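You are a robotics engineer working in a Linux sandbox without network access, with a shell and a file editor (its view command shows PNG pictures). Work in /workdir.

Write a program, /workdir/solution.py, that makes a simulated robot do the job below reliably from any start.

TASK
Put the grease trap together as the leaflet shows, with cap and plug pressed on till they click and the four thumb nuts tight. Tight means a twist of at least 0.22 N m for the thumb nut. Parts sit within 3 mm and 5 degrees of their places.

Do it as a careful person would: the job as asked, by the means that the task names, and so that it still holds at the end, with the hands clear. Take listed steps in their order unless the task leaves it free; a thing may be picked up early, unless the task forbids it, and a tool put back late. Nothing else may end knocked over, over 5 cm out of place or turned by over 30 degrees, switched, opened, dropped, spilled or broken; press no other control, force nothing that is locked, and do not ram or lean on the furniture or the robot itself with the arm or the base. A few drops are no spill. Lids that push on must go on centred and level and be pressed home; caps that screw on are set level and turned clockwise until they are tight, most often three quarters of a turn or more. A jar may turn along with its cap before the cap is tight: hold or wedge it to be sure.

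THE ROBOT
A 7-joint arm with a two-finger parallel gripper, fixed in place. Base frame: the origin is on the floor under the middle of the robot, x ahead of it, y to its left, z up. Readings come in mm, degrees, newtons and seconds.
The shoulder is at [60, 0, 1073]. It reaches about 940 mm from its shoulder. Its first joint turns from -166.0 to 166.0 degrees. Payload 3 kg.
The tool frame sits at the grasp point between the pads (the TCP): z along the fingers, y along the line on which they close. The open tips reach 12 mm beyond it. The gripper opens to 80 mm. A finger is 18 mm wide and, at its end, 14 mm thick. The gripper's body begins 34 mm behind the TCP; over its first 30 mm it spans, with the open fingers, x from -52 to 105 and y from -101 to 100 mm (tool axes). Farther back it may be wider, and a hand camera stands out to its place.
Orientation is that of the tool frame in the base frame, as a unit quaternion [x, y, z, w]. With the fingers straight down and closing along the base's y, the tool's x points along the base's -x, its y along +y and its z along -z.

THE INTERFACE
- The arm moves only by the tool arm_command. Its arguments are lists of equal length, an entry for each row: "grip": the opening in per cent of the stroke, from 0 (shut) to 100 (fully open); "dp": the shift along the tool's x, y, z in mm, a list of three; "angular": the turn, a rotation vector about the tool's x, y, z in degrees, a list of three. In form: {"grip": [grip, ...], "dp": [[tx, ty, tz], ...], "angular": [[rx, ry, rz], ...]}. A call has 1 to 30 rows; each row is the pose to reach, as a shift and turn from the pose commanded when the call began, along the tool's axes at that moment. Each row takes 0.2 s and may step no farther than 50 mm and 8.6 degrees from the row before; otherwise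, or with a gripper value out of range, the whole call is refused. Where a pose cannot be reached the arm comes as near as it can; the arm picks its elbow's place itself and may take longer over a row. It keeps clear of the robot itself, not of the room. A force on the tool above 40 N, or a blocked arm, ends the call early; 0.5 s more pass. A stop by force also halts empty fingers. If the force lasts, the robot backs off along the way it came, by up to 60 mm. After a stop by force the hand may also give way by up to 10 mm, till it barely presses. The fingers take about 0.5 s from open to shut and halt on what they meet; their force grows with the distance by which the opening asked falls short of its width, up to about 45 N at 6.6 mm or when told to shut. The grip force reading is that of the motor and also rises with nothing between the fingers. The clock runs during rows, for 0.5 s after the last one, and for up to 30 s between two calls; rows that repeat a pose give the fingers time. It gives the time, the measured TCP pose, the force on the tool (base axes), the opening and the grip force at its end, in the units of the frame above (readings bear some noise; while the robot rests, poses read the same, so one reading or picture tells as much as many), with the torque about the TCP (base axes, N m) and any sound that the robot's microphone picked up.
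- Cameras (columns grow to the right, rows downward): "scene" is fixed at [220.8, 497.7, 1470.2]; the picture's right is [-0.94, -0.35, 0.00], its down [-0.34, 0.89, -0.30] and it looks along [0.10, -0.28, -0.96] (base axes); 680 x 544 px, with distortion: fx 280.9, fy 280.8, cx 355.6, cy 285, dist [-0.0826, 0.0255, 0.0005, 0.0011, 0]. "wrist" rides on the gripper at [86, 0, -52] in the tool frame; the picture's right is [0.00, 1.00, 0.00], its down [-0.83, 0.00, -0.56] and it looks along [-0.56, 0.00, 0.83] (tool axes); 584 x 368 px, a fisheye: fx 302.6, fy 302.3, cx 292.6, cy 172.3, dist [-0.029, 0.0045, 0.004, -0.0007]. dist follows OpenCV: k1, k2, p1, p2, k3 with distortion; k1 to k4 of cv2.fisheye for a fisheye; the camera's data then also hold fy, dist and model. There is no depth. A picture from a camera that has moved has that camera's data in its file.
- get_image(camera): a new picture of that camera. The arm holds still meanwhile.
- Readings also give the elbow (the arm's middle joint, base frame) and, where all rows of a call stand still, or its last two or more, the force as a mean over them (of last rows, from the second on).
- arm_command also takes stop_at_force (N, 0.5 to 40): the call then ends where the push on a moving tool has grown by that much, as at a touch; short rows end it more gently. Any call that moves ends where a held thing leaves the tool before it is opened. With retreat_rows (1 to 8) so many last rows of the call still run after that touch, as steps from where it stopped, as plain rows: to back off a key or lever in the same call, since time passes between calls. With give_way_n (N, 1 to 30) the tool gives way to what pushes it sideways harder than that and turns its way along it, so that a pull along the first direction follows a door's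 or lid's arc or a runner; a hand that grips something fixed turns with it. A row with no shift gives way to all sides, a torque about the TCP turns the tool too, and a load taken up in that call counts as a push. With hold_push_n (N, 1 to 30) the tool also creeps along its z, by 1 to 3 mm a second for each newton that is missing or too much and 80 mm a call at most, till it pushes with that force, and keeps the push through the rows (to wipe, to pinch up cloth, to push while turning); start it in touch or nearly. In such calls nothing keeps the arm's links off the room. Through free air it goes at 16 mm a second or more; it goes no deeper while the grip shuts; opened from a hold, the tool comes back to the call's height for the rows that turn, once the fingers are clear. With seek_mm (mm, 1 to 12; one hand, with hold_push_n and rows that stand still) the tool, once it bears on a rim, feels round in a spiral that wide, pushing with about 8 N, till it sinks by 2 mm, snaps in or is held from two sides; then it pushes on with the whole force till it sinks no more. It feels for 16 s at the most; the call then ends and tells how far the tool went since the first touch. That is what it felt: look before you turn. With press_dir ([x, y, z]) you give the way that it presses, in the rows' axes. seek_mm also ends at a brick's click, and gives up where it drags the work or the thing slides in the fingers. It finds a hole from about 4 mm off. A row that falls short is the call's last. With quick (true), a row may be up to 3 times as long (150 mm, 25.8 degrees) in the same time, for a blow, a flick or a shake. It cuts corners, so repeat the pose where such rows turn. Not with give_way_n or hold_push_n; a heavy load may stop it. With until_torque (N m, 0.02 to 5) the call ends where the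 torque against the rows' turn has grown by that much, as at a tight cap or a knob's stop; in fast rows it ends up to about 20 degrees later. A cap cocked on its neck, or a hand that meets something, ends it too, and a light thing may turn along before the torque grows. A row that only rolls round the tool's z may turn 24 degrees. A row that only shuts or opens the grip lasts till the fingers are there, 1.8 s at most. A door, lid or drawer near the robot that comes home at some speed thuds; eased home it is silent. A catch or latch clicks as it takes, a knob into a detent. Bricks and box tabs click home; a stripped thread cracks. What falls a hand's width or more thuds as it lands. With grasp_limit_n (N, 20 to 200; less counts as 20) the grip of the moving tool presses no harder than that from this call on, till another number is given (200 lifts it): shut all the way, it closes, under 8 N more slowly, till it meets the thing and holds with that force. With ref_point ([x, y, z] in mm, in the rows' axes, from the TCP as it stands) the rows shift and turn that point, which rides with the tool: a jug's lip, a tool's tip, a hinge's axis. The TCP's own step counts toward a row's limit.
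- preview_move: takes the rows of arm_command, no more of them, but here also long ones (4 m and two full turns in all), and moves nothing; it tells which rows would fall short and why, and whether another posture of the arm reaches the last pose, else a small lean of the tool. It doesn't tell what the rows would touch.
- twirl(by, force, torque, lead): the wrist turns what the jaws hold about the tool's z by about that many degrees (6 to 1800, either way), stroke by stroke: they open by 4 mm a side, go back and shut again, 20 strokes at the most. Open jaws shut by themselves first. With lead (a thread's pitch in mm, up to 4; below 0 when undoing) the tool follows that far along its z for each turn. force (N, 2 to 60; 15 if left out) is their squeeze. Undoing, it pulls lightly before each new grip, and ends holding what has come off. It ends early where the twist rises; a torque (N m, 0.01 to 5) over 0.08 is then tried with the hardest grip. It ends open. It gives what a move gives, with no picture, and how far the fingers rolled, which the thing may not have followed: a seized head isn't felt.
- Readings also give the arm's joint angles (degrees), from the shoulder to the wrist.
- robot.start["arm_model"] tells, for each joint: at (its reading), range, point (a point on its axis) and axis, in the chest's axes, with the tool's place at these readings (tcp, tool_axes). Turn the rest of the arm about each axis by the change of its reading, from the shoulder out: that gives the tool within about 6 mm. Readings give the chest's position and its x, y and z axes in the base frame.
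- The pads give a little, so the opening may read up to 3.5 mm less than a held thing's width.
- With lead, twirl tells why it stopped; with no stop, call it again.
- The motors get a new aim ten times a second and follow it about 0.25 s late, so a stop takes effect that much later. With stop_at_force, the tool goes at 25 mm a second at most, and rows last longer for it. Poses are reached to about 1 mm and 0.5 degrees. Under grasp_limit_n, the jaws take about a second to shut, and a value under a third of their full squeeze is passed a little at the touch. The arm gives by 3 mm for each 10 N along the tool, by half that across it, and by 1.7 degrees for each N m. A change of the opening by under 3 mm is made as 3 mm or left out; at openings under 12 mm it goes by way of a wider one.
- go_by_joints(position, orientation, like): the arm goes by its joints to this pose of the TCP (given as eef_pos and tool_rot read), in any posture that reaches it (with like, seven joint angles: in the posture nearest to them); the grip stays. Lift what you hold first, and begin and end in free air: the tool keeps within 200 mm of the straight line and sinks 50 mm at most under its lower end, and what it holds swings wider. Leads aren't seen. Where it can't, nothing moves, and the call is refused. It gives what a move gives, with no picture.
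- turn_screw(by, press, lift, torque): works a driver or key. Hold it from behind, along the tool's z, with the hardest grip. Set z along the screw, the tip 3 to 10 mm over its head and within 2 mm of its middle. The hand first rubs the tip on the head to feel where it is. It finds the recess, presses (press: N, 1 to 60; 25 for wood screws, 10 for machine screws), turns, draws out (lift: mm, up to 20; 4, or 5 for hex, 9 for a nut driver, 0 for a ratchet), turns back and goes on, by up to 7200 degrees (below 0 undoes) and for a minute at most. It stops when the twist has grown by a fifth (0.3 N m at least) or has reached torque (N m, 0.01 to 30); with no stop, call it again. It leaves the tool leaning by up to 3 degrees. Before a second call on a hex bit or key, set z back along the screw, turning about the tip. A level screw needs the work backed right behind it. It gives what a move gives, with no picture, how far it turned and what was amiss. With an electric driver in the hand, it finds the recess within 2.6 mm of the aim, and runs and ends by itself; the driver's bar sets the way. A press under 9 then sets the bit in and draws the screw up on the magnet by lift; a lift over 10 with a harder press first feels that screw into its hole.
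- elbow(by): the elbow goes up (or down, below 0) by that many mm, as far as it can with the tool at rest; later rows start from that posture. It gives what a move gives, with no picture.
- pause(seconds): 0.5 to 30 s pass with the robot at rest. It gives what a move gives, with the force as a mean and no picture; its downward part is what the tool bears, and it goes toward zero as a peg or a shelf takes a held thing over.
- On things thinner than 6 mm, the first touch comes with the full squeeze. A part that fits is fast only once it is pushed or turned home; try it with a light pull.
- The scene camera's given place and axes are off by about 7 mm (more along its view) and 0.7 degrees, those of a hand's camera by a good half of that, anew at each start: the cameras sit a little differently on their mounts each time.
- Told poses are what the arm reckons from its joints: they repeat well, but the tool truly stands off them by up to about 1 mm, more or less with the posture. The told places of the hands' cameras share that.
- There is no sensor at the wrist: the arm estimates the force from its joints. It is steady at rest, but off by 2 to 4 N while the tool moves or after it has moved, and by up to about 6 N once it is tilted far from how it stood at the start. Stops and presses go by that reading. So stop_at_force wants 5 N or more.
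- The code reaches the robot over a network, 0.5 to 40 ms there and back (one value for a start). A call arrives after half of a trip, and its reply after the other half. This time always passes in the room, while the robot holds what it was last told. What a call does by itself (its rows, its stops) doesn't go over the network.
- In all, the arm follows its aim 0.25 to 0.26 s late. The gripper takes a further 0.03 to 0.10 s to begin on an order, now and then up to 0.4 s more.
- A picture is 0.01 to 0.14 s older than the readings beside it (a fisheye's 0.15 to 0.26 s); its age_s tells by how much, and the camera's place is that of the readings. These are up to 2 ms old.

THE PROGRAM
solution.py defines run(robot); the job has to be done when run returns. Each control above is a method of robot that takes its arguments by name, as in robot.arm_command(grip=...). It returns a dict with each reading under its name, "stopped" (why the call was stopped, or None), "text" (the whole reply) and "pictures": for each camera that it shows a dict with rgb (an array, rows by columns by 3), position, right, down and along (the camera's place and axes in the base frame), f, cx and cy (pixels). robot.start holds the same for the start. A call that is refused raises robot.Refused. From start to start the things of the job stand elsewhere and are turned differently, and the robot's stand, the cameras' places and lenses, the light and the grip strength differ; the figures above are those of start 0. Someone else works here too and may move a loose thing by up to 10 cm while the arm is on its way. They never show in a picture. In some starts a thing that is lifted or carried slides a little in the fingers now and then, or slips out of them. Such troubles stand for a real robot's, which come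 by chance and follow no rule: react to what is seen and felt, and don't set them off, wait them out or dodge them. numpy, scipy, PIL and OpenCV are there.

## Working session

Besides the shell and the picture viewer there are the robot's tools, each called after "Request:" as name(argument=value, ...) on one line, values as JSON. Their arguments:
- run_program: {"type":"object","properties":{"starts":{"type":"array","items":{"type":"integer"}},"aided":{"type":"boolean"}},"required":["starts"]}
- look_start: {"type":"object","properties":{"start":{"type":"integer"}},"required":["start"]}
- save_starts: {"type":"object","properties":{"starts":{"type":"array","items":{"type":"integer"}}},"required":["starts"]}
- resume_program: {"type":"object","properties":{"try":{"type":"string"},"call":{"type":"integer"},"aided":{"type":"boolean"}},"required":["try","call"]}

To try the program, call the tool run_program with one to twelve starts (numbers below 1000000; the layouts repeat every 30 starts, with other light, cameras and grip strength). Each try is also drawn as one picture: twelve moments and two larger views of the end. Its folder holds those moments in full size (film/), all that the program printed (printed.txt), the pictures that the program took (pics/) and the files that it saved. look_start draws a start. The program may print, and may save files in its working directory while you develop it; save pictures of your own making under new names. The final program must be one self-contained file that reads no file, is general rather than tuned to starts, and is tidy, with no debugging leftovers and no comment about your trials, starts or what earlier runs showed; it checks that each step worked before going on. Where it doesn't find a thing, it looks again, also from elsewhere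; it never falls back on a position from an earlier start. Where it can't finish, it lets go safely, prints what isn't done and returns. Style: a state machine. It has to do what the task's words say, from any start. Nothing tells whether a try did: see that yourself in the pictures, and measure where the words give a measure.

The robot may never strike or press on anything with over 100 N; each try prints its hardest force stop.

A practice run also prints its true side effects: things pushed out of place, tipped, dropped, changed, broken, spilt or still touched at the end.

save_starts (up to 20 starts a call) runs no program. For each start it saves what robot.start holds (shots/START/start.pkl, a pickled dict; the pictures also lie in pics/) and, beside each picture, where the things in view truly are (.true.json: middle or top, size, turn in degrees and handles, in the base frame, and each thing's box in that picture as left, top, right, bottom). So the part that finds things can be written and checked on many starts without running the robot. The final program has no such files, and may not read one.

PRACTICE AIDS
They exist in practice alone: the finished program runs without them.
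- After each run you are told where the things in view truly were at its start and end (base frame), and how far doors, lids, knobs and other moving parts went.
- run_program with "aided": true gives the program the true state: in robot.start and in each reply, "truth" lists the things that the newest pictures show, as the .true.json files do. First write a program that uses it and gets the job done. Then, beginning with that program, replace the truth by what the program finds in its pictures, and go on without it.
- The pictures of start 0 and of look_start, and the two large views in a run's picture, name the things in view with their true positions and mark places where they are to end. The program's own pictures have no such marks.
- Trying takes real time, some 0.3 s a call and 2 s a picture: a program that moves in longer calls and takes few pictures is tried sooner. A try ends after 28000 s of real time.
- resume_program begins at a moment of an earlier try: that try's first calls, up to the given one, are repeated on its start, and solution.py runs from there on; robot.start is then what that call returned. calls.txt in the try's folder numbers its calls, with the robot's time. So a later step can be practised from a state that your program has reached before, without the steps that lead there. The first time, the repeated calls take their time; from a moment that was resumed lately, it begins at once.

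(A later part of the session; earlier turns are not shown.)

```bash
cd /workdir && cat src/d_arm.py src/f_job.py
```

```text
# ---------------------------------------------------------------- the arm

SHOULDER = np.array([60.0, 0.0, 1073.0])
FINGERS_DOWN = np.diag([-1.0, 1.0, -1.0])
UPPER_ARM, FOREARM = 326.6, 392.8
WRIST_BACK, WRIST_SIDE = 207.0, 88.0    # from the TCP to the point where the wrist joints cross
WRIST_NEAR, WRIST_FAR = 215.0, 716.5    # how far from the shoulder that point can be
SPIN_RANGE = (-113.0, 203.0)            # the hand's heading, counted from straight outwards
STROKE = 80.0
SHORT = "out of reach"                  # what a reply says of a row that fell short


def hand_axes(heading, pitch=0.0, roll=0.0):
    """Fingers down, the camera looking towards heading; pitch swings the tips that way, roll to its left."""
    return yawed(heading) @ turn([roll, 0, 0]) @ turn([0, -pitch, 0]) @ FINGERS_DOWN


def azimuth(p):
    return bearing(p - SHOULDER)


def wrist_distance(pose):
    back = pose[0] - WRIST_BACK * pose[1][:, 2] - SHOULDER
    along = back @ pose[1][:, 2]
    return float(np.hypot(along, np.sqrt(max(back @ back - along ** 2, 0.0)) - WRIST_SIDE))


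def to_polar(pose):
    """A pose as azimuth, radius, height, spin and lean, in which a straight line is a good way to go."""
    angle = azimuth(pose[0])
    axes = yawed(-angle) @ pose[1] @ FINGERS_DOWN
    hinge = np.cross(UP, axes[:, 2])
    size = np.linalg.norm(hinge)
    lean = hinge * np.degrees(np.arctan2(size, axes[2, 2])) / max(size, 1e-9)
    spin = wrap(bearing((turn(-lean) @ axes)[:, 0]), -135.0)
    return np.array([angle, apart(pose[0], SHOULDER), pose[0][2], spin, lean[0], lean[1]])


def from_polar(c):
    p = at_height(SHOULDER, c[2]) + yawed(c[0])[:, 0] * c[1]
    return p, yawed(c[0]) @ turn([c[4], c[5], 0.0]) @ yawed(c[3]) @ FINGERS_DOWN


def in_reach(pose):
    return WRIST_NEAR <= wrist_distance(pose) <= WRIST_FAR and SPIN_RANGE[0] <= to_polar(pose)[3] <= SPIN_RANGE[1]


def drawn_in(pose, limit=WRIST_FAR):
    """The pose, brought just as much nearer to the robot as the arm's length asks for."""
    for _ in range(6):
        excess = wrist_distance(pose) - limit
        if excess <= 0:
            break
        pose = shifted(pose, -yawed(azimuth(pose[0]))[:, 0] * (excess + 0.05))
    return pose


def in_steps(way, step, step_angle):
    """Poses along way(0..1), easing in and out, no farther apart than the steps."""
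    for count in range(1, 400):
        share = np.arange(count + 1) / count
        if count > 3:
            share = 0.4 * share + 0.3 * (1 - np.cos(np.pi * share))
        poses = [way(s) for s in share]
        if all(np.linalg.norm(b[0] - a[0]) <= step and angle_between(a, b) <= step_angle for a, b in zip(poses, poses[1:])):
            break
    return poses[1:]


def straight(a, b, step=40.0, step_angle=8.0):
    swing = rotvec(a[1].T @ b[1])
    return in_steps(lambda s: (a[0] + (b[0] - a[0]) * s, a[1] @ turn(swing * s)), step, step_angle)


def round_the_robot(a, b, step=45.0):
    first, last = to_polar(a), to_polar(b)
    return in_steps(lambda s: drawn_in(from_polar(first + (last - first) * s)) if 0 < s < 1 else (b if s else a), step, 8.2)


class Slipped(Exception):
    """What the jaws held has left them."""


class Arm:
    """Sends poses in the base frame as rows, and keeps track of the pose that is commanded."""

    def __init__(self, robot):
        self.robot = robot
        self.sounds = []
        self.gap = STROKE
        self.least_opening = 0.0     # shut jaws that read less have lost what they held
        self.read(robot.start)
        self.aim = self.pose

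    def read(self, reply):
        self.reply = reply
        self.pose = np.array(reply["eef_pos"], float), Rotation.from_quat(reply["tool_rot"]).as_matrix()
        self.twist = reply["wrist_torque"][2]
        self.opening = reply["opening"]
        self.sounds += [str(reply["heard"])] if reply.get("heard") else []
        return reply

    def send(self, poses, **options):
        """Goes through the poses; tells why it didn't get to the last one, or None."""
        for first in range(0, len(poses), 30):
            rows = poses[first:first + 30]
            origin, axes = self.aim
            reply = self.read(self.robot.arm_command(
                grip=[100.0 * self.gap / STROKE] * len(rows),
                dp=[(axes.T @ (p - origin)).tolist() for p, _ in rows],
                angular=[rotvec(axes.T @ r).tolist() for _, r in rows], **options))
            stopped = reply["stopped"] or (SHORT if SHORT in reply["text"] else None)
            self.aim = self.pose if stopped or "hold_push_n" in options else rows[-1]
            if self.least_opening and not self.gap and (self.opening < self.least_opening or "left the tool" in str(stopped)):
                raise Slipped
            if stopped:
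                return stopped
        return None

    def straighten(self, height):
        """Brings an elbow that has wandered off to a side back over the arm's line, at a height; tells if it did."""
        joints = self.reply["joint angles"]
        if abs(joints[2]) < 20:
            return False
        self.line(drawn_in(shifted(self.aim, UP * max(height - self.aim[0][2], 0.0))))
        angle, _, _, spin, _, _ = to_polar(self.aim)
        like = [angle, joints[1] * np.cos(np.radians(joints[2])), 0.0, joints[3], 0.0, joints[5], -spin]
        try:
            self.read(self.robot.go_by_joints(position=self.aim[0].tolist(), like=like,
                                              orientation=Rotation.from_matrix(self.aim[1]).as_quat().tolist()))
        except self.robot.Refused:
            self.aim = self.pose
        return True

    def line(self, pose, step=40.0, **options):
        return self.send(straight(self.aim, pose, step), **options)

    def along(self, poses, step, **options):
        """Goes through the poses in rows no longer than the step."""
        rows = []
        for a, b in zip([self.aim] + poses, poses):
            swing = rotvec(a[1].T @ b[1])
            count = int(max(np.linalg.norm(b[0] - a[0]) / step, np.linalg.norm(swing) / 8.0)) + 1
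            rows += [(a[0] + (b[0] - a[0]) * k / count, a[1] @ turn(swing * k / count)) for k in range(1, count + 1)]
        return self.send(rows + rows[-1:], **options)

    def grip(self, gap):
        self.gap = gap
        self.send([self.aim])

    def travel(self, pose, height, step=45.0):
        """Up to the height, round the robot, and down to the pose."""
        lift = drawn_in(shifted(self.aim, UP * max(height - self.aim[0][2], 0.0)))
        above = drawn_in(shifted(pose, UP * max(height - pose[0][2], 0.0)))
        poses = []
        for a, b, way in ((self.aim, lift, straight), (lift, above, round_the_robot), (above, pose, straight)):
            if np.linalg.norm(a[0] - b[0]) > 0.2 or not np.allclose(a[1], b[1], atol=2e-3):
                poses += way(a, b, step)
        return self.send(poses + [pose] * 2)

# ---------------------------------------------------------------- the job

HOVER = 50.0                 # over a grasp, for the last look
SURE = 0.35                  # the belief in a thing at which the hand goes down to it


class Stuck(Exception):
    """The job can't be taken any further."""


def viewpoints(point, height, back=70.0):
    """Poses from which the hand's camera has a point in view, each from another side."""
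    poses = []
    for spin in (0, 90, -60, 45, 135, -30, 180):
        ahead = yawed(azimuth(point) + spin)[:, 0]
        pose = drawn_in((at_height(point - back * ahead, height), hand_axes(bearing(ahead))), WRIST_FAR - 10)
        if in_reach(pose) and apart(pose[0], SHOULDER) > 280 and (point - pose[0]) @ ahead > back - 40:
            poses.append(pose)
    return poses or [from_polar([azimuth(point), 300, height, 180, 0, 0])]


class Job:
    """A state machine: each state is a method that does its share and returns the next state."""

    def __init__(self, robot):
        self.robot, self.arm, self.bench = robot, Arm(robot), Bench()
        self.mount = np.zeros(6)
        self.views = []              # pictures of the survey
        self.steps = []              # what is still to do
        self.tries = Counter()       # attempts within the present step
        self.grasp = None
        self.held = None             # the part's pose in the tool's frame, while it is in the hand
        self.yaws = None             # the held part's turns about its seat

    def run(self):
        state = self.survey
        try:
            while state:
                state = self.advance(state)
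        except (Stuck, self.robot.Refused) as trouble:
            self.give_up(trouble)

    def advance(self, state):
        try:
            return state()
        except Slipped:
            return self.lost

    @property
    def step(self):
        return self.steps[0]

    @property
    def kind(self):
        return self.steps[0].kind

    def attempt(self, what, limit):
        self.tries[what] += 1
        if self.tries[what] > limit:
            raise Stuck(f"{limit} attempts to {what} have failed")

    # ---- moving and looking

    def safe_height(self):
        return OVER_ALL + max(15.0, np.linalg.norm(self.held[0]) if self.held else 0.0)

    def travel(self, pose, exactly=True):
        """Goes to a pose, passing over all that stands on the bench."""
        for extra in (0, 0, 50):
            stopped = self.arm.travel(pose, self.safe_height() + extra)
            if (stopped or not self.held) and self.arm.straighten(self.safe_height() + 55):
                stopped = self.arm.travel(pose, self.safe_height() + extra)
            if not stopped or (stopped == SHORT and not exactly):
                return
        raise Stuck("the arm's way is blocked")

    def look(self):
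        picture = self.robot.get_image(camera="wrist")["pictures"]["wrist"]
        return View(picture, self.arm.pose[0], self.arm.opening, self.mount)

    def look_at(self, point, variant=0, height=1040.0, back=70.0):
        poses = viewpoints(point, max(height, self.safe_height()), back)
        self.travel(poses[variant % len(poses)], exactly=False)
        return self.hide_held(self.look())

    def hide_held(self, view):
        if self.held:
            view.hide(carry(compose(view.tool, self.held), corners(*self.kind.extent + [[-3], [3]])))
        return view

    def track_trap(self, view):
        """Corrects the trap's pose from a picture; False if that doesn't show it where it was."""
        edges, rise = (rim_edges, 0.0) if self.bench.wanted[LID] else (lid_edges, LID_Z)
        fit = Fit([view], edges, shifted(self.bench.trap, UP * rise), (2, 2, 0, 0, 0, 0.7), (5, 3, 2))
        if fit.support > 0.6 and fit.shown > 0.12:
            self.bench.trap = shifted(fit.pose, -UP * rise)
            return True
        return False

    def locate_trap(self):
        """Looks at the trap from above, and follows it if it has been moved."""
        for variant in range(6):
            old = self.bench.trap
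            view = self.look_at(old[0], variant, 1060.0 + 40 * (variant > 0))
            kind, z = (TRAP, TABLE) if self.bench.wanted[LID] else (LID, TABLE + LID_Z)
            for (place, axes), score in sightings(kind, view, z, 0.0 if self.steps else 6.0):
                if score > 0.6 and apart(place, old[0]) < 170:
                    self.bench.trap = standing(*place[:2], wrap(bearing(axes[:, 0]), bearing(old[1][:, 0]) - 90, 180))
                    if not self.steps:
                        return
                    break
            if self.track_trap(view) and apart(self.bench.trap[0], old[0]) < 5:
                return
        raise Stuck("the trap isn't to be seen")

    def measure_held(self, view):
        """Corrects the part's pose in the hand from a picture; False if it has slid too far to tell."""
        expected = compose(view.tool, self.held)
        if self.kind in (CAP, PLUG, WASHER, NUT):
            fit = Fit([view], hub_edges if self.kind is NUT else self.kind.edges, expected, (3, 1, 0, 0, 0, 0), (8, 5, 2.5))
            return fit.support > 0.4 and apart(fit.pose[0], expected[0]) < 3.0
        freedom = (4, 4, 4, 3, 3, 3) if self.kind is LID or self.grasp.roll else (4, 1, 4, 1, 4, 1)
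        for tip, sag in [(t, s) for s in (0, 6) for t in (0, 4, -4, 9, -9)]:
            guess = compose(view.tool, compose((np.array([0.0, 0.0, sag]), turn([0, tip, 0])), self.held))
            fit = Fit([view], self.kind.edges, guess, freedom, (10, 6, 4, 2.5))
            if fit.support > 0.68:
                self.held = compose(inverse(view.tool), fit.pose)
                return True
        return False

    def over_seat(self):
        return compose(self.arm.pose, self.held)[0][2] - TABLE - self.step.seat[2]

    def let_go(self):
        self.arm.least_opening, self.held, self.yaws = 0.0, None, None
        self.arm.send([self.arm.pose])
        self.arm.grip(self.kind.width + JAW_PLAY)

    # ---- states: getting to know the bench

    def survey(self):
        stations = [(a, 370) for a in (100, 70, 40, 10, -20)] + [(a, 600) for a in (-10, 20, 50, 80)]
        while len(self.views) < 2 * len(stations):
            angle, radius = stations[len(self.views) % len(stations)]
            self.travel(from_polar([angle, radius, 1080, 0, 0, 0]), exactly=False)
            self.views.append(self.look())
            if len(self.views) >= 5:
                seen = [sighting for view in self.views[-5:] for sighting in sightings(TRAP, view, slack=6.0)]
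                pose, score = max(seen, key=lambda sighting: sighting[1], default=(None, 0.0))
                if score > 0.65:
                    self.bench.trap = standing(*pose[0][:2], bearing(pose[1][:, 0]))
                    return self.calibrate
        raise Stuck("the trap wasn't found")

    def calibrate(self):
        """Finds the camera's error and the trap's pose together, from views all round the empty trap."""
        centre, views = self.bench.trap[0], []
        for spin, back, height in ((90, 60, 1060), (-90, 60, 1060), (0, 60, 1060), (0, 0, 965)):
            ahead = yawed(azimuth(centre) + spin)[:, 0]
            pose = at_height(centre - back * ahead, height), hand_axes(bearing(ahead))
            self.travel(drawn_in(pose, WRIST_FAR - 4), exactly=False)
            views.append(self.look())
        rough = Fit(views, rim_edges, self.bench.trap, (9, 9, 0, 0, 0, 3), (14, 9, 6, 4, 3), np.zeros(6))
        ends = [compose(rough.pose, (np.zeros(3), yawed(yaw))) for yaw in (0, 180)]
        socket = ring(20.7, [SOCKET[2]], SOCKET)
        blue = [np.mean([np.nan_to_num(view.read("is blue", carry(end, socket)[None])) for view in views]) for end in ends]
        fit = Fit(views, empty_trap_edges, ends[np.argmax(blue)], (9, 9, 0, 0, 0, 3), (10, 6, 4, 3, 2), np.zeros(6))
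        if np.ptp(blue) < 0.15 or min(Fit([view], rim_edges, fit.pose, [0.01] * 6, ()).support for view in views) < 0.55:
            self.attempt("measure the trap", 3)
            self.locate_trap()
            return self.calibrate
        self.mount, self.bench.trap = fit.change[6:], fit.pose
        for view in self.views + views[:3]:
            view.remount(self.mount)
            self.bench.note(view)
        self.steps = leaflet(self.bench.trap)
        return self.find

    def search(self):
        """Looks over the bench, place by place, till a part of the wanted kind shows."""
        self.attempt(f"search for the {self.kind.name}", 3)
        middle = azimuth(self.bench.trap[0])
        places = [from_polar([middle + a, r, TABLE, 0, 0, 0])[0] for r in (400, 620, 800) for a in (-50, -25, 0, 22, 44)]
        while places and not any(thing.belief > SURE and not thing.visits for thing in self.bench.likely(self.kind)):
            places.sort(key=lambda place: apart(place, self.arm.pose[0]))
            self.bench.note(self.look_at(places.pop(0), self.tries[f"search for the {self.kind.name}"] - 1))
        return self.find

    # ---- states: fetching a part

    def find(self):
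        things = [thing for thing in self.bench.likely(self.kind) if thing.visits < 4]
        if not things:
            return self.search
        self.attempt(f"find the {self.kind.name}", 16)
        choice = plan_grasp(self.step, self.bench, things) if len(things) > 1 else None
        thing = choice.thing if choice else things[0]
        seen = self.bench.note(self.look_at(thing.pose[0], thing.visits))
        thing.visits += 1
        sure = [thing for thing in self.bench.likely(self.kind) if thing in seen and thing.belief > SURE]
        self.grasp = plan_grasp(self.step, self.bench, sure) if sure else None
        return self.approach if self.grasp else self.find

    def approach(self):
        thing, way = self.grasp.thing, self.grasp.way_out(HOVER)
        self.arm.gap = self.kind.width + JAW_PLAY
        self.travel(way[-1])
        if not self.arm.along(way[::-1], 12, stop_at_force=12):
            view = self.look()
            fit = fit_part(self.kind, view, thing.pose, 5.0)
            if fit.support > (0.35 if self.kind is NUT else 0.55) and apart(fit.pose[0], thing.pose[0]) < 7:
                thing.pose = fit.pose
                return self.take
            self.bench.note(view)
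        return self.back_off

    def take(self):
        way = self.grasp.way_out(0.0, HOVER)
        if self.arm.along(way[::-1], 4, stop_at_force=10):
            return self.back_off
        self.arm.grip(0.0)
        if not max(self.kind.width - 5, self.kind.width / 2) < self.arm.opening < self.kind.width + 2.5:
            self.let_go()
            return self.back_off
        self.arm.least_opening = self.kind.width / 2
        place, axes = self.grasp.held()
        self.held = place - (self.arm.pose[0] - way[0][0]) @ way[0][1] * [1, 0, 1], axes
        self.bench.taken(self.grasp.thing)
        stopped = self.arm.along(way, 8) or self.arm.along(self.grasp.way_out(HOVER), 25)
        return self.set_down if self.grasp.aside or stopped not in (None, SHORT) else self.bring

    def back_off(self):
        self.grasp.thing.belief *= 0.4
        self.withdraw(self.grasp)
        return self.find

    def withdraw(self, grasp):
        self.arm.along([pose for pose in grasp.way_out() if pose[0][2] > self.arm.aim[0][2]] or [self.arm.aim], 20)

    def set_down(self):
        """Stands the part on the bench, to take it afresh."""
        self.stand_on_bench()
        self.attempt(f"get a good hold of the {self.kind.name}", 5)
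        self.locate_trap()
        return self.find

    def stand_on_bench(self):
        plan = plan_set_down(self.bench, self.grasp)
        correction = compose(plan.held(), inverse(self.held)) if self.kind.period else (np.zeros(3), np.eye(3))
        way = [drawn_in(compose(pose, correction)) for pose in plan.way_out()]
        if self.arm.aim[0][2] > way[-1][0][2] - 5 or apart(self.arm.aim[0], way[0][0]) > 100:
            self.travel(way[-1])
        way = [pose for pose in way[::-1] if pose[0][2] <= self.arm.aim[0][2] + 1]
        if not self.arm.along(way[:-2] or [self.arm.aim], 12, stop_at_force=10):
            self.arm.along(way[-2:] + [shifted(way[-1], -UP * 4)], 3, stop_at_force=7)
        self.let_go()
        self.bench.things.append(Thing(self.kind, plan.thing.pose, 1.0))
        self.withdraw(plan)

    def lost(self):
        """The part has slipped out of the fingers: it may have fallen into its place, or onto the bench."""
        where = self.arm.pose[0]
        self.let_go()
        self.attempt(f"keep hold of the {self.kind.name}", 5)
        if apart(where, self.grasp.thing.pose[0]) < 90:
            self.withdraw(self.grasp)
        if apart(where, self.step.target(self.bench.trap)[0]) < 60 and self.in_place(self.step.early):
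            return self.press if self.kind in PRESSED else self.check
        self.bench.note(self.look_at(where))
        return self.find

    # ---- states: fitting a part

    def hand(self, over):
        return hand_at(self.step, self.bench.trap, self.held, self.yaws[0], over)

    def can_place(self):
        cost, self.yaws = plan_placing(self.step, self.bench, self.held, None if self.yaws is None else self.yaws[0])
        return cost < 100

    def bring(self):
        if not self.can_place():
            return self.set_down
        self.travel(drawn_in(self.hand(self.step.hover)))
        view = self.look()
        may_retake = self.kind not in PLATES and self.tries[f"get a good hold of the {self.kind.name}"] < 3
        if not self.measure_held(view) and may_retake:
            return self.set_down
        if self.kind is not LID and not self.track_trap(self.hide_held(view)):
            self.locate_trap()
        return self.insert if self.can_place() else self.set_down

    def seated(self):
        """Whether the held part is down; a plate that has slid in the fingers gets there sooner than expected."""
        play = 22.0 if self.kind in PLATES else {NUT: 1.6, CAP: 3.0, PLUG: 3.0}.get(self.kind, 5.0)
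        return self.over_seat() < self.step.early + play

    def insert(self):
        step, arm = self.step, self.arm
        hover = drawn_in(self.hand(step.hover))
        if apart(hover[0], arm.aim[0]) > 12 or np.linalg.norm(rotvec(hover[1].T @ arm.aim[1])) > 8:
            self.travel(hover)
        arm.along([hover, self.hand(step.hover - 10), self.hand(step.early - 4)], 3, stop_at_force=8)
        if not self.seated():
            arm.line(shifted(arm.aim, UP * (step.early - 4 - self.over_seat())), 3, stop_at_force=8)
        if not self.seated():
            arm.send([arm.aim] * 5, hold_push_n=8, seek_mm=4, press_dir=(-UP @ arm.aim[1]).tolist())
            if not self.seated():
                arm.line(shifted(arm.aim, UP * (step.early - 4 - self.over_seat())), 3, stop_at_force=6)
        if self.kind is NUT:
            return self.screw if 4.5 < self.over_seat() < 11.5 else self.draw_out
        return self.release if self.seated() else self.draw_out

    def draw_out(self):
        self.arm.line(drawn_in(shifted(self.arm.aim, UP * (self.step.hover - self.over_seat()))), 8)
        self.attempt(f"seat the {self.kind.name}", 6)
        if self.kind is LID or (self.kind not in PLATES and self.tries[f"seat the {self.kind.name}"] % 2 == 0):
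            return self.set_down
        self.locate_trap()
        return self.bring

    def release(self):
        self.let_go()
        self.arm.line(drawn_in(shifted(self.arm.aim, UP * 30)), 10)
        return self.press if self.kind in PRESSED else self.check

    def press(self):
        """Pushes the part home with the finger tips."""
        arm, gap = self.arm, 14.0 if self.kind is PIPE else 0.0
        pose = plan_press(self.step, self.bench, gap)
        arm.gap, arm.sounds = gap, []
        self.travel(drawn_in(shifted(pose, UP * (self.step.early + 15))))
        for force in (30, 35, 35):
            arm.along([shifted(pose, UP * (self.step.early + 4))], 4, stop_at_force=10)
            arm.along([shifted(pose, -UP * 14)], 1.2, stop_at_force=force)
            over = arm.pose[0][2] - pose[0][2]
            arm.line(drawn_in(shifted(pose, UP * (self.step.early + 10))), 8)
            if over < 2.5 and (self.kind is PIPE or arm.sounds):
                break
        if over > 2.5:
            raise Stuck(f"the {self.kind.name} won't go home")
        return self.check

    def screw(self):
        place, axes = self.step.target(self.bench.trap)
        nut = Thread(self.arm, self.held, bearing(axes[:, 0]) + self.yaws, place[2])
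        felt = nut.stroke()
        on_thread = self.over_seat() < 9.4
        while on_thread and not (felt and nut.proves_tight()):
            if nut.turned > FULL_RUN + 700:
                self.let_go()
                raise Stuck("a thumb nut won't come tight")
            felt = nut.stroke()
        if on_thread and nut.turned > FREE_RUN - 400:
            return self.release
        nut.undo()
        return self.draw_out

    def in_place(self, over=0.0):
        """Whether a picture shows the part on its seat, or up to so far over it."""
        for variant in range(3):
            view = self.look_at(self.step.target(self.bench.trap)[0], variant, 1010.0, 30.0)
            if self.kind is not LID and not self.track_trap(view):
                self.locate_trap()
                continue
            target = shifted(self.step.target(self.bench.trap), UP * over / 2)
            fit = fit_part(self.kind, view, target, 1.0, 3.0 + over / 2)
            if fit.support > 0.35 and np.linalg.norm(fit.pose[0] - target[0]) < 3.5 + over / 2:
                return True
        return False

    def check(self):
        if not self.in_place():
            self.attempt(f"fit the {self.kind.name}", 2)
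            return self.find
        self.bench.fitted(self.steps.pop(0))
        self.tries.clear()
        for thing in self.bench.things:
            thing.visits = 0
        return self.find if self.steps else self.finish

    def finish(self):
        self.clear_hand()
        print("The grease trap is together.")

    def clear_hand(self):
        self.arm.line(drawn_in(shifted(self.arm.aim, UP * max(1080 - self.arm.aim[0][2], 0.0))), 30)

    def give_up(self, trouble):
        try:
            if self.held:
                self.stand_on_bench()
            self.clear_hand()
        except (Stuck, Slipped, self.robot.Refused):
            self.arm.grip(STROKE)
        left = ", ".join(step.kind.name for step in self.steps) or "all parts"
        print(f"Not finished: {trouble}. Not fitted: {left}.")


def run(robot):
    Job(robot).run()
```

```bash
cd /workdir && cat src/e_plan.py
```

```text
# ---------------------------------------------------------------- the leaflet


@dataclass(eq=False)
class Step:
    kind: Kind
    seat: tuple              # where the part's foot belongs, in the trap's frame
    yaw: float = 0.0
    early: float = 0.0       # how far over its seat the part may stand before it is pressed or screwed home
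    lean: float = 0.0        # how far it may be tilted on its way in
    route: tuple = ()        # if the part only serves to tow another: the places that its foot goes through

    @property
    def hover(self):
        """How far over its seat the part is clear of the whole trap."""
        return STUD_Z + 19 - self.seat[2]

    def target(self, trap, yaw=0.0):
        return compose(trap, (np.array(self.seat, float), yawed(self.yaw + yaw)))


def leaflet(trap):
    """The steps in their order; of the studs, the farthest comes first, while there is most choice of parts."""
    studs = sorted(STUDS, key=lambda stud: -apart(carry(trap, (*stud, 0)), SHOULDER))
    return [Step(SCREEN, (-46.3, 0, FLOOR_Z), 90), Step(WEIR, (6.2, 0, FLOOR_Z), 90), Step(SCUM, (57.8, 0, FLOOR_Z), 90),
            Step(BASKET, (-92.7, 0, LEDGE_Z), 90, lean=6.0), Step(PIPE, (SOCKET[0], 0, FLOOR_Z), early=20.0),
            Step(CAP, (SOCKET[0], 0, 117.5), early=3.0), Step(LID, (0, 0, LID_Z)), Step(PLUG, (PLUG_X, 0, 151.3), early=1.2),
            *[Step(WASHER, (*stud, 157.0)) for stud in studs], *[Step(NUT, (*stud, 166.0), early=7.3) for stud in studs]]


# ---------------------------------------------------------------- where the loose things are


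SURE = 0.35                  # the belief at which a thing counts as found


@dataclass(eq=False)
class Thing:
    kind: Kind
    pose: tuple
    belief: float = 0.0      # grows with each sighting, fades when it should have been seen
    distance: float = 1e4    # from the camera when its pose was measured
    visits: int = 0
    failed: list = field(default_factory=list)    # the hand's poses in grasps that came to nothing

    @property
    def middle(self):
        return middle_of(self.kind, self.pose)

    @property
    def fallen(self):
        return tilt(self.pose) > 25

    @property
    def level(self):
        """The height of what it rests on."""
        return (ON_LID if self.middle[2] > ON_LID else TABLE) if self.fallen else self.pose[0][2]

    def covers(self, points):
        return np.all(np.abs(carry(inverse(self.pose), points)[..., :2]) < self.kind.extent[1, :2] + 1, axis=-1)

    def confirm(self, views):
        """Measures its pose, upright or not, in pictures from several sides; False if they don't show it."""
        kind = self.kind
        fit = fit_part(kind, views, standing(*self.middle[:2], z=self.level) if self.fallen else self.pose, 6.0)
        if kind.tilts and fit.support < 0.85:
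            other = fit_fallen(kind, views, self.middle, bearing(self.pose[1][:, 2]), self.level)
            fit = other if tilt(other.pose) > 25 and other.support > max(fit.support + 0.08, 0.6) else fit
        self.visits += 1
        if fit.support < 0.5 or fit.shown < 0.3:
            self.belief *= 0.2
            return False
        self.pose, self.belief, self.distance = fit.pose, 1.5, 400.0
        return True


@dataclass
class Bench:
    trap: tuple = None
    things: list = field(default_factory=list)
    done: list = field(default_factory=list)      # the steps whose parts are fitted
    astray: set = field(default_factory=set)      # the kinds that may have fallen over, or onto the lid
    vacant: list = field(default_factory=list)    # things as they stood before they were taken

    def wanted(self, kind):
        return kind.count - sum(step.kind is kind for step in self.done)

    def ranked(self, kind):
        return sorted((thing for thing in self.things if thing.kind is kind), key=lambda thing: -thing.belief)

    def found(self, kind):
        return [thing for thing in self.ranked(kind)[:self.wanted(kind)] if thing.belief > SURE]

    def assembly(self):
        return np.vstack([carry(self.trap, TRAP.body), *(carry(step.target(self.trap), step.kind.body) for step in self.done)])

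    def obstacles(self, but=None):
        """Points on all that is in the way, or in the way of taking this thing."""
        loose = [carry(thing.pose, thing.kind.body) for kind in PARTS for thing in self.found(kind) if thing is not but]
        rack = [carry(thing.pose, RACK) for thing in self.vacant + self.things if thing.kind in PLATES and thing.belief > SURE]
        points = np.vstack([self.assembly(), *loose, *([] if but and but.kind in PLATES else rack)])
        return points[(points[:, 2] > but.level + 1) & ~but.covers(points)] if but in self.things else points

    def hides(self, eye, point):
        """Whether the trap stands between the eye and a point on the bench."""
        heights = np.linspace(point[2], max(ON_LID, point[2]), 8)[:, None]
        sight = carry(inverse(self.trap), point + (eye - point) * (heights - point[2]) / (eye[2] - point[2]))
        return bool(np.all(np.abs(sight[1:, :2]) < (RIM_X + 10, RIM_Y + 10), axis=1).any()
                    or not self.wanted(LID) and np.all(np.abs(sight[-1, :2]) < (LID_X + 10, LID_Y + 10)))

    def in_sight(self, view, thing):
        top = thing.middle + UP * thing.kind.height / 2
        way, length = unit(top - view.eye), np.linalg.norm(top - view.eye)
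        if way[2] > -0.6 or not view.shows(view.project(carry(thing.pose, thing.kind.body))).all():
            return False
        offset = self.obstacles(thing) - view.eye
        return not np.any((offset @ way < length) & (np.linalg.norm(np.cross(offset, way), axis=1) < 20))

    def possible(self, thing):
        """Whether a loose thing can be where it seems to be."""
        offset = np.abs(carry(inverse(self.trap), thing.middle)[:2])
        if thing.level > ON_LID - 5:
            seats = [step.target(self.trap)[0] for step in self.done if step.kind is thing.kind]
            return np.all(offset < (LID_X, LID_Y)) and all(apart(seat, thing.middle) > 15 for seat in seats)
        hosts = [host for kind in (LID, BASKET) for host in self.found(kind) if host is not thing]
        return np.any(offset > (RIM_X, RIM_Y)) and not any(host.belief > 1 and host.covers(thing.middle) for host in hosts)

    def note(self, view):
        """Takes in what a picture shows of the parts that are still wanted."""
        for kind in filter(self.wanted, PARTS):
            astray, seen = kind in self.astray, []
            levels = [kind.foot] + [ON_LID] * (astray and not self.wanted(LID))
            for pose, score in [sighting for z in levels for sighting in sightings(kind, view, z, fallen=astray)]:
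                new = Thing(kind, pose)
                same = [t for t in self.ranked(kind) if np.linalg.norm(t.middle - new.middle) < max(14, kind.size / 3)]
                thing = same[0] if same else new
                self.things += [] if same else [thing]
                thing.belief = min(thing.belief + score - 0.25, 1.5)
                distance = np.linalg.norm(pose[0] - view.eye) / score
                if distance < 1.3 * thing.distance:
                    thing.pose, thing.distance = pose, distance
                seen.append(thing)
            for thing in self.ranked(kind):
                if thing not in seen and self.in_sight(view, thing):
                    thing.belief = 0.5 * thing.belief - 0.05
        self.things = [thing for thing in self.things if thing.belief > 0 and self.possible(thing)]

    def taken(self, thing):
        self.things = [other for other in self.things if np.linalg.norm(other.middle - thing.middle) > 20]
        if thing.level == thing.kind.foot and not thing.fallen:
            self.vacant.append(replace(thing))


# ---------------------------------------------------------------- planning grasps

ROOMY = 12.0                 # clearance beyond which more is no better
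OVER_ALL = TABLE + 205.0     # nothing of the job reaches this high
HOVER = 50.0                 # over a grasp, for the last look
HOPELESS, DETOUR = 300.0, 40.0    # costs: of what can't be done, and of setting a part down on the way
SPINS = np.arange(-95.0, 190.0, 5.0)
JAW_PLAY = 12.0              # how much wider than a part the jaws open for it


def hand_boxes(gap):
    """The gripper and its camera as boxes (low corner, high corner) in the tool's frame."""
    boxes = [((-26, -103, -126), (26, 103, -34)), ((-52, -19, -98), (105, 19, -39)), ((-33, -35, -110), (33, 35, -45)),
             ((-45, -45, -200), (45, 45, -105)), ((-26, -92, -150), (26, 0, -126))]
    for thick, back, front in ((15, -4, 12), (21, -20, -4), (27, -34, -20)):
        boxes += [((-10, gap / 2, back), (10, gap / 2 + thick, front)), ((-10, -gap / 2 - thick, back), (10, -gap / 2, front))]
    return np.array(boxes, float)


BODY_CORNERS = np.vstack([corners(*box) for box in hand_boxes(0)[:2]])


def box_distance(boxes, pose, points):
    """How far the nearest point is from boxes that stand at a pose; below zero if it is inside."""
    local = carry(inverse(pose), points).T
    beyond = np.abs(local[:, None] - boxes.mean(1).T[..., None]) - np.ptp(boxes, axis=1).T[..., None] / 2
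    deepest = beyond.max(0).min(initial=ROOMY)
    return deepest if deepest < 0 else np.sqrt((np.maximum(beyond, 0) ** 2).sum(0).min(initial=ROOMY ** 2))


def forearm_distance(pose, points):
    """How far the nearest point is from the wrist and the forearm, which stands out to its left."""
    down = pose[1][:, 2]
    back = pose[0] - WRIST_BACK * down
    left = unit(np.cross(down, SHOULDER - back))
    inward = np.cross(left, down)
    wrist = back + WRIST_SIDE * inward
    span = np.linalg.norm(SHOULDER - wrist)
    rise = np.degrees(np.arccos(min((FOREARM ** 2 + span ** 2 - UPPER_ARM ** 2) / (2 * FOREARM * span), 1.0))) + 10
    forearm = turn(left * rise) @ unit(SHOULDER - wrist)
    offset = points[points[:, 2] > min(back[2], wrist[2]) - 110] - wrist
    beside, least = offset @ left, ROOMY
    flat = offset - beside[:, None] * left
    for way, length, right_end, left_end in ((forearm, 200, 20, 138), (-inward, WRIST_SIDE, -56, 56)):
        radial = np.linalg.norm(flat - np.clip(flat @ way, 0, length)[:, None] * way, axis=1) - 54
        beyond = np.array([radial, np.maximum(right_end - beside, beside - left_end)])
        least = np.where(beyond.max(0) < 0, beyond.max(0), np.hypot(*np.maximum(beyond, 0))).min(initial=least)
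    tube = offset - np.clip(offset @ forearm, 120, 380)[:, None] * forearm
    return min(least, np.linalg.norm(tube, axis=1).min(initial=1e3) - 60)


def clearance(poses, gap, points, kind=None, held=None, floor=TABLE):
    """The least distance between the points and the hand, the wrist and what is held, over these poses."""
    boxes = hand_boxes(gap)
    least = min(ROOMY, carry(poses[0], BODY_CORNERS)[:, 2].min() - floor)
    spread = np.hypot(*(points - poses[0][0]).T[:2])
    for pose in poses:
        drift = apart(pose[0], poses[0][0])
        if held:
            part = compose(pose, held)
            near = points[(spread < drift + kind.size + 70) & (points[:, 2] > part[0][2] - 40)]
            least = min(least, box_distance(kind.extent[None], part, near))
        near = points[(spread < drift + 190) & (points[:, 2] > pose[0][2] - 30)]
        least = min(least, box_distance(boxes, pose, near))
        least = min(least, forearm_distance(pose, points))
        if least < -8:
            break
    return least


def crowding(room):
    return (ROOMY - room) ** 2 / 8 + (60.0 if room < 1.5 else 0.0)


def strain(pose):
    """A cost for standing at the end of the arm's reach or of the wrist's turn."""
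    if not in_reach(pose):
        return HOPELESS
    spin = to_polar(pose)[3]
    return 0.3 * max(wrist_distance(pose) - 700, 0.0) + 0.01 * abs(spin - 10) + 0.5 * max(abs(spin - 45) - 145, 0.0)


@dataclass
class Grasp:
    thing: Thing
    turn: float              # the hand's heading, counted from the thing's x if it has one
    pitch: float = 0.0
    roll: float = 0.0
    offset: float = 0.0
    slant: float = 0.0       # 0 if the way in and out is upright, 1 if it runs along the fingers
    swerve: float = 0.0      # how much that way leads to the hand's left
    aside: bool = False      # the thing has to be set down and taken again before it can be fitted

    def pose(self, aligned=False):
        """The hand's pose; aligned leaves out the roll, which the thing follows once it is gripped."""
        thing, kind, lean = self.thing, self.thing.kind, np.radians([self.pitch, self.roll])
        heading = self.turn + (bearing(thing.pose[1][:, 0]) if kind.period else 0.0)
        aim = carry(thing.pose, UP * (kind.waist if thing.fallen else kind.hold)) + yawed(heading)[:, 0] * self.offset
        dip = 12 * np.cos(lean).prod() + np.abs(np.sin(lean)) @ [9.0, (kind.width + JAW_PLAY) / 2 + 15]
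        return (at_height(aim, max(aim[2], thing.level + (2.0 if thing.fallen else kind.floor) + dip)),
                hand_axes(heading, self.pitch, 0.0 if aligned else self.roll))

    def held(self):
        """The thing's pose in the tool's frame; a round one that stands upright counts as turned like the hand."""
        place, axes = self.thing.pose
        axes = axes if self.thing.kind.period or self.thing.fallen else yawed(self.turn)
        return compose(inverse(self.pose(aligned=True)), (place, axes))

    def way_out(self, low=0.0, high=None):
        """The hand's poses from one height over the grasp to another, by default till all is cleared."""
        place, axes = self.pose()
        high = max(OVER_ALL - self.thing.level, HOVER) if high is None else high
        drift = self.slant * (axes[:, 2] / axes[2, 2] - UP) + self.swerve * at_height(axes[:, 1], 0.0)
        return [drawn_in((place + UP * rise + drift * max(rise - 10, 0.0), axes))
                for rise in np.linspace(low, high, int((high - low) / 18) + 2)]

    def room(self, way, points):
        return clearance(way, self.thing.kind.width + JAW_PLAY, points, self.thing.kind, self.held(), self.thing.level)

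    def righting(self):
        """The tilt that is left when the hand's pitch has brought the thing nearest to upright, and that pitch."""
        axis = yawed(-self.turn) @ self.thing.pose[1][:, 2]
        upright = self.pitch + np.degrees(np.arctan2(axis[0], axis[2]))
        pitches = range(-56, 47, 2) if self.thing.kind is PIPE else range(-46, 27, 2)
        return min((abs(wrap(upright - pitch)), pitch) for pitch in pitches)


def hand_at(step, trap, held, yaw, over=0.0):
    """The hand's pose when the part is so far over its seat, tilted no more than the arm's length asks for."""
    place, axes = shifted(step.target(trap, yaw), UP * over)
    for lean in np.arange(0.0, step.lean + 0.1, 0.5):
        pose = compose((place, turn(-lean * yawed(azimuth(place))[:, 1]) @ axes), inverse(held))
        if wrist_distance(pose) < WRIST_FAR - 3:
            break
    return pose


def longest_run(flags):
    best, first = (0, 0), 0
    for k, flag in enumerate(flags):
        first = first if flag else k + 1
        best = max(best, (first, k + 1), key=lambda run: run[1] - run[0])
    return best


def plan_placing(step, bench, held, earlier=None):
    """The cost of setting a part that is held like this, and the turns about its seat to use, the first one first."""
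    kind, seat, points = step.kind, step.target(bench.trap), bench.assembly()
    points = points[points[:, 2] > seat[0][2] + 1]
    yaws = np.arange(0, 360, kind.period) if kind.period else azimuth(seat[0]) + SPINS[::-1] - bearing(seat[1][:, 0])
    costs = np.zeros(len(yaws))
    for k, yaw in enumerate(yaws):
        way = [hand_at(step, bench.trap, held, yaw, step.early + over) for over in (0, 15, 30)]
        cost = max(strain(way[0]), strain(hand_at(step, bench.trap, held, yaw, step.hover)))
        costs[k] = cost + crowding(clearance(way, kind.width + JAW_PLAY, points)) if cost < HOPELESS else cost
    if kind is not NUT:
        best = np.argmin(costs + (0.0 if earlier is None else 0.1 * np.abs(wrap(yaws - earlier))))
        return costs[best], yaws[[best]]
    first, last = longest_run(costs < 40)
    return (np.mean(costs[first:last]) + 300 / (last - first), yaws[first:last]) if last - first > 10 else (HOPELESS, yaws)


def turns_for(thing):
    """The headings of the hand that a thing's shape leaves open."""
    if thing.kind.period:
        return 0.0, 180.0
    if thing.fallen and tilt(thing.pose) < 150:
        return bearing(thing.pose[1][:, 2]) + np.array([0.0, 180.0])
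    return azimuth(thing.pose[0]) + np.arange(-100, 201, 10)


def best_grasp(bench, things, leans, further_cost):
    """The cheapest of the grasps with these leans, (cost, pitch, roll, offset), and a clear way; or None."""
    least, best = HOPELESS, None
    obstacles = {thing: bench.obstacles(thing) for thing in things}
    for lean_cost, *lean in sorted(leans):
        for thing in things if lean_cost < least else []:
            for cost, turn_ in sorted((lean_cost + strain(Grasp(thing, t, *lean).pose()), t) for t in turns_for(thing)):
                grasp = Grasp(thing, turn_, *lean)
                if cost >= least:
                    break
                cost += further_cost(grasp) + 10 * max(1.0 - thing.belief, 0.0)
                cost += 25 * sum(angle_between(grasp.pose(), pose) < 15 for pose in thing.failed)
                bound = cost + crowding(grasp.room([grasp.pose()], obstacles[thing])) if cost < least else cost
                for slant, swerve in [(s, w) for w in (0, 0.3, -0.3) for s in ((0, 1) if any(lean[:2]) else (0,))]:
                    grasp = Grasp(thing, turn_, *lean, slant, swerve)
                    way = grasp.way_out() if bound < least - 0.5 else []
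                    if way and all(wrist_distance(pose) >= WRIST_NEAR for pose in way):
                        total = cost + crowding(grasp.room(way, obstacles[thing])) + 10 * abs(swerve)
                        least, best = (total, grasp) if total < least else (least, best)
    return best


def plan_grasp(step, bench, things):
    """The best way to take one of these things so that it can be set in its place, if need be by way of the bench."""
    kind, known = step.kind, {}
    if things[0].fallen:
        return plan_righting(bench, things[0])

    def placing_cost(grasp):
        key = grasp.pitch, grasp.roll, grasp.offset, grasp.turn if kind.period else 0
        if key not in known:
            own_room = box_distance(hand_boxes(0)[:2], inverse(grasp.held()), kind.body)
            height = grasp.pose()[0][2] - grasp.thing.level
            overlap = kind.height + 12 - height - kind.width / 2 * abs(np.sin(np.radians(grasp.roll)))
            askew = grasp.roll and not kind.period
            cost = HOPELESS if askew else plan_placing(step, bench, grasp.held())[0]
            aside = not kind.period and cost > DETOUR
            known[key] = crowding(own_room) + (HOPELESS if grasp.roll and overlap < 5 else DETOUR if aside else cost), aside
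        return known[key]

    offsets = np.linspace(-kind.leeway, kind.leeway, 7) if kind.leeway else [0.0]
    leans = [(0.5 * abs(p) + 1.5 * abs(r) + 6 * abs(o) / max(kind.leeway, 1), p, r, o)
             for p in range(-44, 45 if step.route else 29, 4) for r in range(-18, 19, 3) for o in offsets]
    best = best_grasp(bench, [t for t in things if not t.fallen], leans, lambda grasp: placing_cost(grasp)[0])
    return best and replace(best, aside=placing_cost(best)[1])


def plan_righting(bench, thing):
    """The grasp across a fallen part that lets the hand turn it farthest towards upright."""
    ends = [thing]
    if thing.kind is PIPE:
        ends.append(replace(thing, pose=compose(thing.pose, (UP * PIPE.height, turn([0, 180, 0])))))
    leans = [(0.1 * abs(p) + 1.5 * abs(r), p, r, 0.0) for p in range(-46, 27, 4) for r in (0, -6, 6)]
    best = best_grasp(bench, ends, leans, lambda grasp: grasp.righting()[0] + 0.1 * abs(grasp.righting()[1]))
    return best and replace(best, aside=True)


def narrowness(place, points):
    """A cost for using a place that has come free; those of the large parts lie well within the bench."""
    point = place.pose[0]
    return (crowding(min(np.hypot(*(points - point).T[:2]).min() / 10, ROOMY)) + 6.0 * (place.kind.size < 50)
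            + strain((point + UP * 15, hand_axes(azimuth(point)))) / 10)


def plan_set_down(bench, grasp):
    """Where to put down what is held: a round part on the roomiest place that has come free, others where they were."""
    kind, points = grasp.thing.kind, bench.obstacles()
    if kind.period:
        return grasp
    costs = {Thing(kind, standing(*place.pose[0][:2]), 1.0): narrowness(place, points)
             for place in bench.vacant if place.kind not in PLATES}
    pitch = grasp.righting()[1] if grasp.thing.fallen else grasp.pitch
    return best_grasp(bench, list(costs), [(0.0, pitch, 0.0, 0.0)], lambda other: costs[other.thing]) or grasp


def plan_tow(bench, steps):
    """If the hand won't get at a washer behind the trap: it, and the step in which the pipe tows it out."""
    first = [step.kind for step in steps].index(WASHER)
    later = replace(bench, done=bench.done + steps[:first])
    for washer in [thing for thing in bench.found(WASHER) if apart(thing.middle, SHOULDER) > 760]:
        grasp = plan_grasp(steps[first], later, [washer])
        if grasp and grasp.room(grasp.way_out(), later.obstacles(washer)) > 6:
            continue
        local = inverse(bench.trap)
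        start, points = carry(local, washer.pose[0] + UP * 2), replace(bench, done=steps[:first]).obstacles(washer)
        options = []
        for place in [place for place in bench.vacant if place.kind not in PLATES]:
            end = carry(local, place.pose[0] + UP * 2)
            for x in [side * x for side in (-1, 1) for x in range(190, 320, 10)]:
                for y in (start[1], start[1] + np.sign(start[1]) * 20):
                    route = np.array([start, (start[0], y, 2.0), (x, y, 2.0), (x, end[1], 2.0), end])
                    path = carry(bench.trap, np.vstack([np.linspace(a, b, 16) for a, b in zip(route, route[1:])]))
                    room = np.hypot(*(path[:, None] - points).T[:2]).min() - PIPE.width / 2
                    length = np.linalg.norm(np.diff(route, axis=0), axis=1).sum()
                    options.append((crowding(min(room / 2, ROOMY)) + length / 50 + narrowness(place, points), route))
        if options:
            return washer, Step(PIPE, tuple(start), route=tuple(min(options, key=lambda option: option[0])[1]))
    return None


def plan_press(step, bench, gap):
    """The hand's pose when its finger tips rest on the part and that is home."""
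    top = step.target(bench.trap)[0] + UP * step.kind.height
    points = bench.assembly()
    options = []
    for pitch in (0.0, 4.0, 8.0, 12.0):
        for spin in SPINS[::2]:
            axes = hand_axes(azimuth(top) + spin, pitch)
            pose = top - 12 * axes[:, 2] + UP * 9 * np.sin(np.radians(pitch)), axes
            options.append((pitch + strain(pose) + crowding(clearance([pose], gap, points)), pose))
    return min(options, key=lambda option: option[0])[1]


# ---------------------------------------------------------------- screwing a nut down

THREAD_PITCH = 1.25
FREE_RUN, FULL_RUN = 1750.0, 2450.0    # a nut comes down after turning by an angle between these
TIGHT = 0.42                 # N m; well over the 0.22 asked for, as the torque is only estimated


class Thread:
    """Turns a held nut down its stud in strokes, between the first and the last of the given angles."""

    def __init__(self, arm, held, angles, seat_height):
        self.arm, self.held, self.seat_height = arm, held, seat_height
        self.first, self.last = angles[0], angles[-1]
        self.foot, self.angle = at_height(compose(arm.pose, held)[0], seat_height + 6.8), self.first
        self.turned = 0.0
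        self.idle = [arm.twist]      # torque readings while the nut runs freely

    def swing(self, angle, step, **options):
        """Turns the hand about the stud; with the jaws shut it follows the thread."""
        lead = 0.0 if self.arm.gap else THREAD_PITCH / 360

        def foot(a):
            return at_height(self.foot, max(self.foot[2] + lead * (a - self.angle), self.seat_height))

        angles = np.linspace(self.angle, angle, int(np.ceil(abs(angle - self.angle) / step)) + 1)[1:]
        poses = [compose((foot(a), yawed(a)), inverse(self.held)) for a in (*angles, angle)]
        stopped = self.arm.send(poses, quick=step > 8, **options)
        if stopped:
            angle += wrap(bearing(compose(self.arm.pose, self.held)[1][:, 0]) - angle, -60.0 if angle < self.angle else -300.0)
        self.turned += (self.angle - angle) * (lead > 0)
        self.foot, self.angle = foot(angle), angle
        return stopped

    def regrip(self, angle):
        self.arm.grip(NUT.width + JAW_PLAY)
        self.swing(angle, 22.0)
        self.arm.grip(0.0)

    def load(self):
        return self.arm.twist - np.median(self.idle)

    def stroke(self):
        """Turns on; tells whether the nut seems to have come down."""
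        if self.angle - self.last < 10:
            self.regrip(self.first)
        if self.turned < FREE_RUN - 10:
            stopped = self.swing(max(self.angle + self.turned - FREE_RUN, self.last), 15.0 if self.turned else 8.0, until_torque=0.6)
            self.idle += [] if stopped else [self.arm.twist]
            return bool(stopped)
        stopped = self.swing(max(self.angle - 140, self.last), 5.0, until_torque=0.5)
        return bool(stopped) or self.load() > 0.2 or self.turned > FULL_RUN

    def proves_tight(self):
        """Turns on in small steps till the torque is surely high enough, or the pads slip on a tight nut."""
        loads = []
        while len(loads) < 24:
            if self.angle - self.last < (3 if loads else 30):
                self.regrip(self.first)
            self.swing(self.angle - 3, 3.0)
            loads.append(self.load())
            if len(loads) >= 3 and np.mean(loads[-3:]) > TIGHT:
                return True
            if len(loads) == 5 and np.mean(loads) < 0.1:
                return False
        return np.convolve(loads, np.full(6, 1 / 6), "valid").max() > 0.33

    def undo(self):
        while self.turned > 1:
            if self.first - self.angle < 10:
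                self.regrip(self.last)
            self.swing(self.first, 8.0)
```

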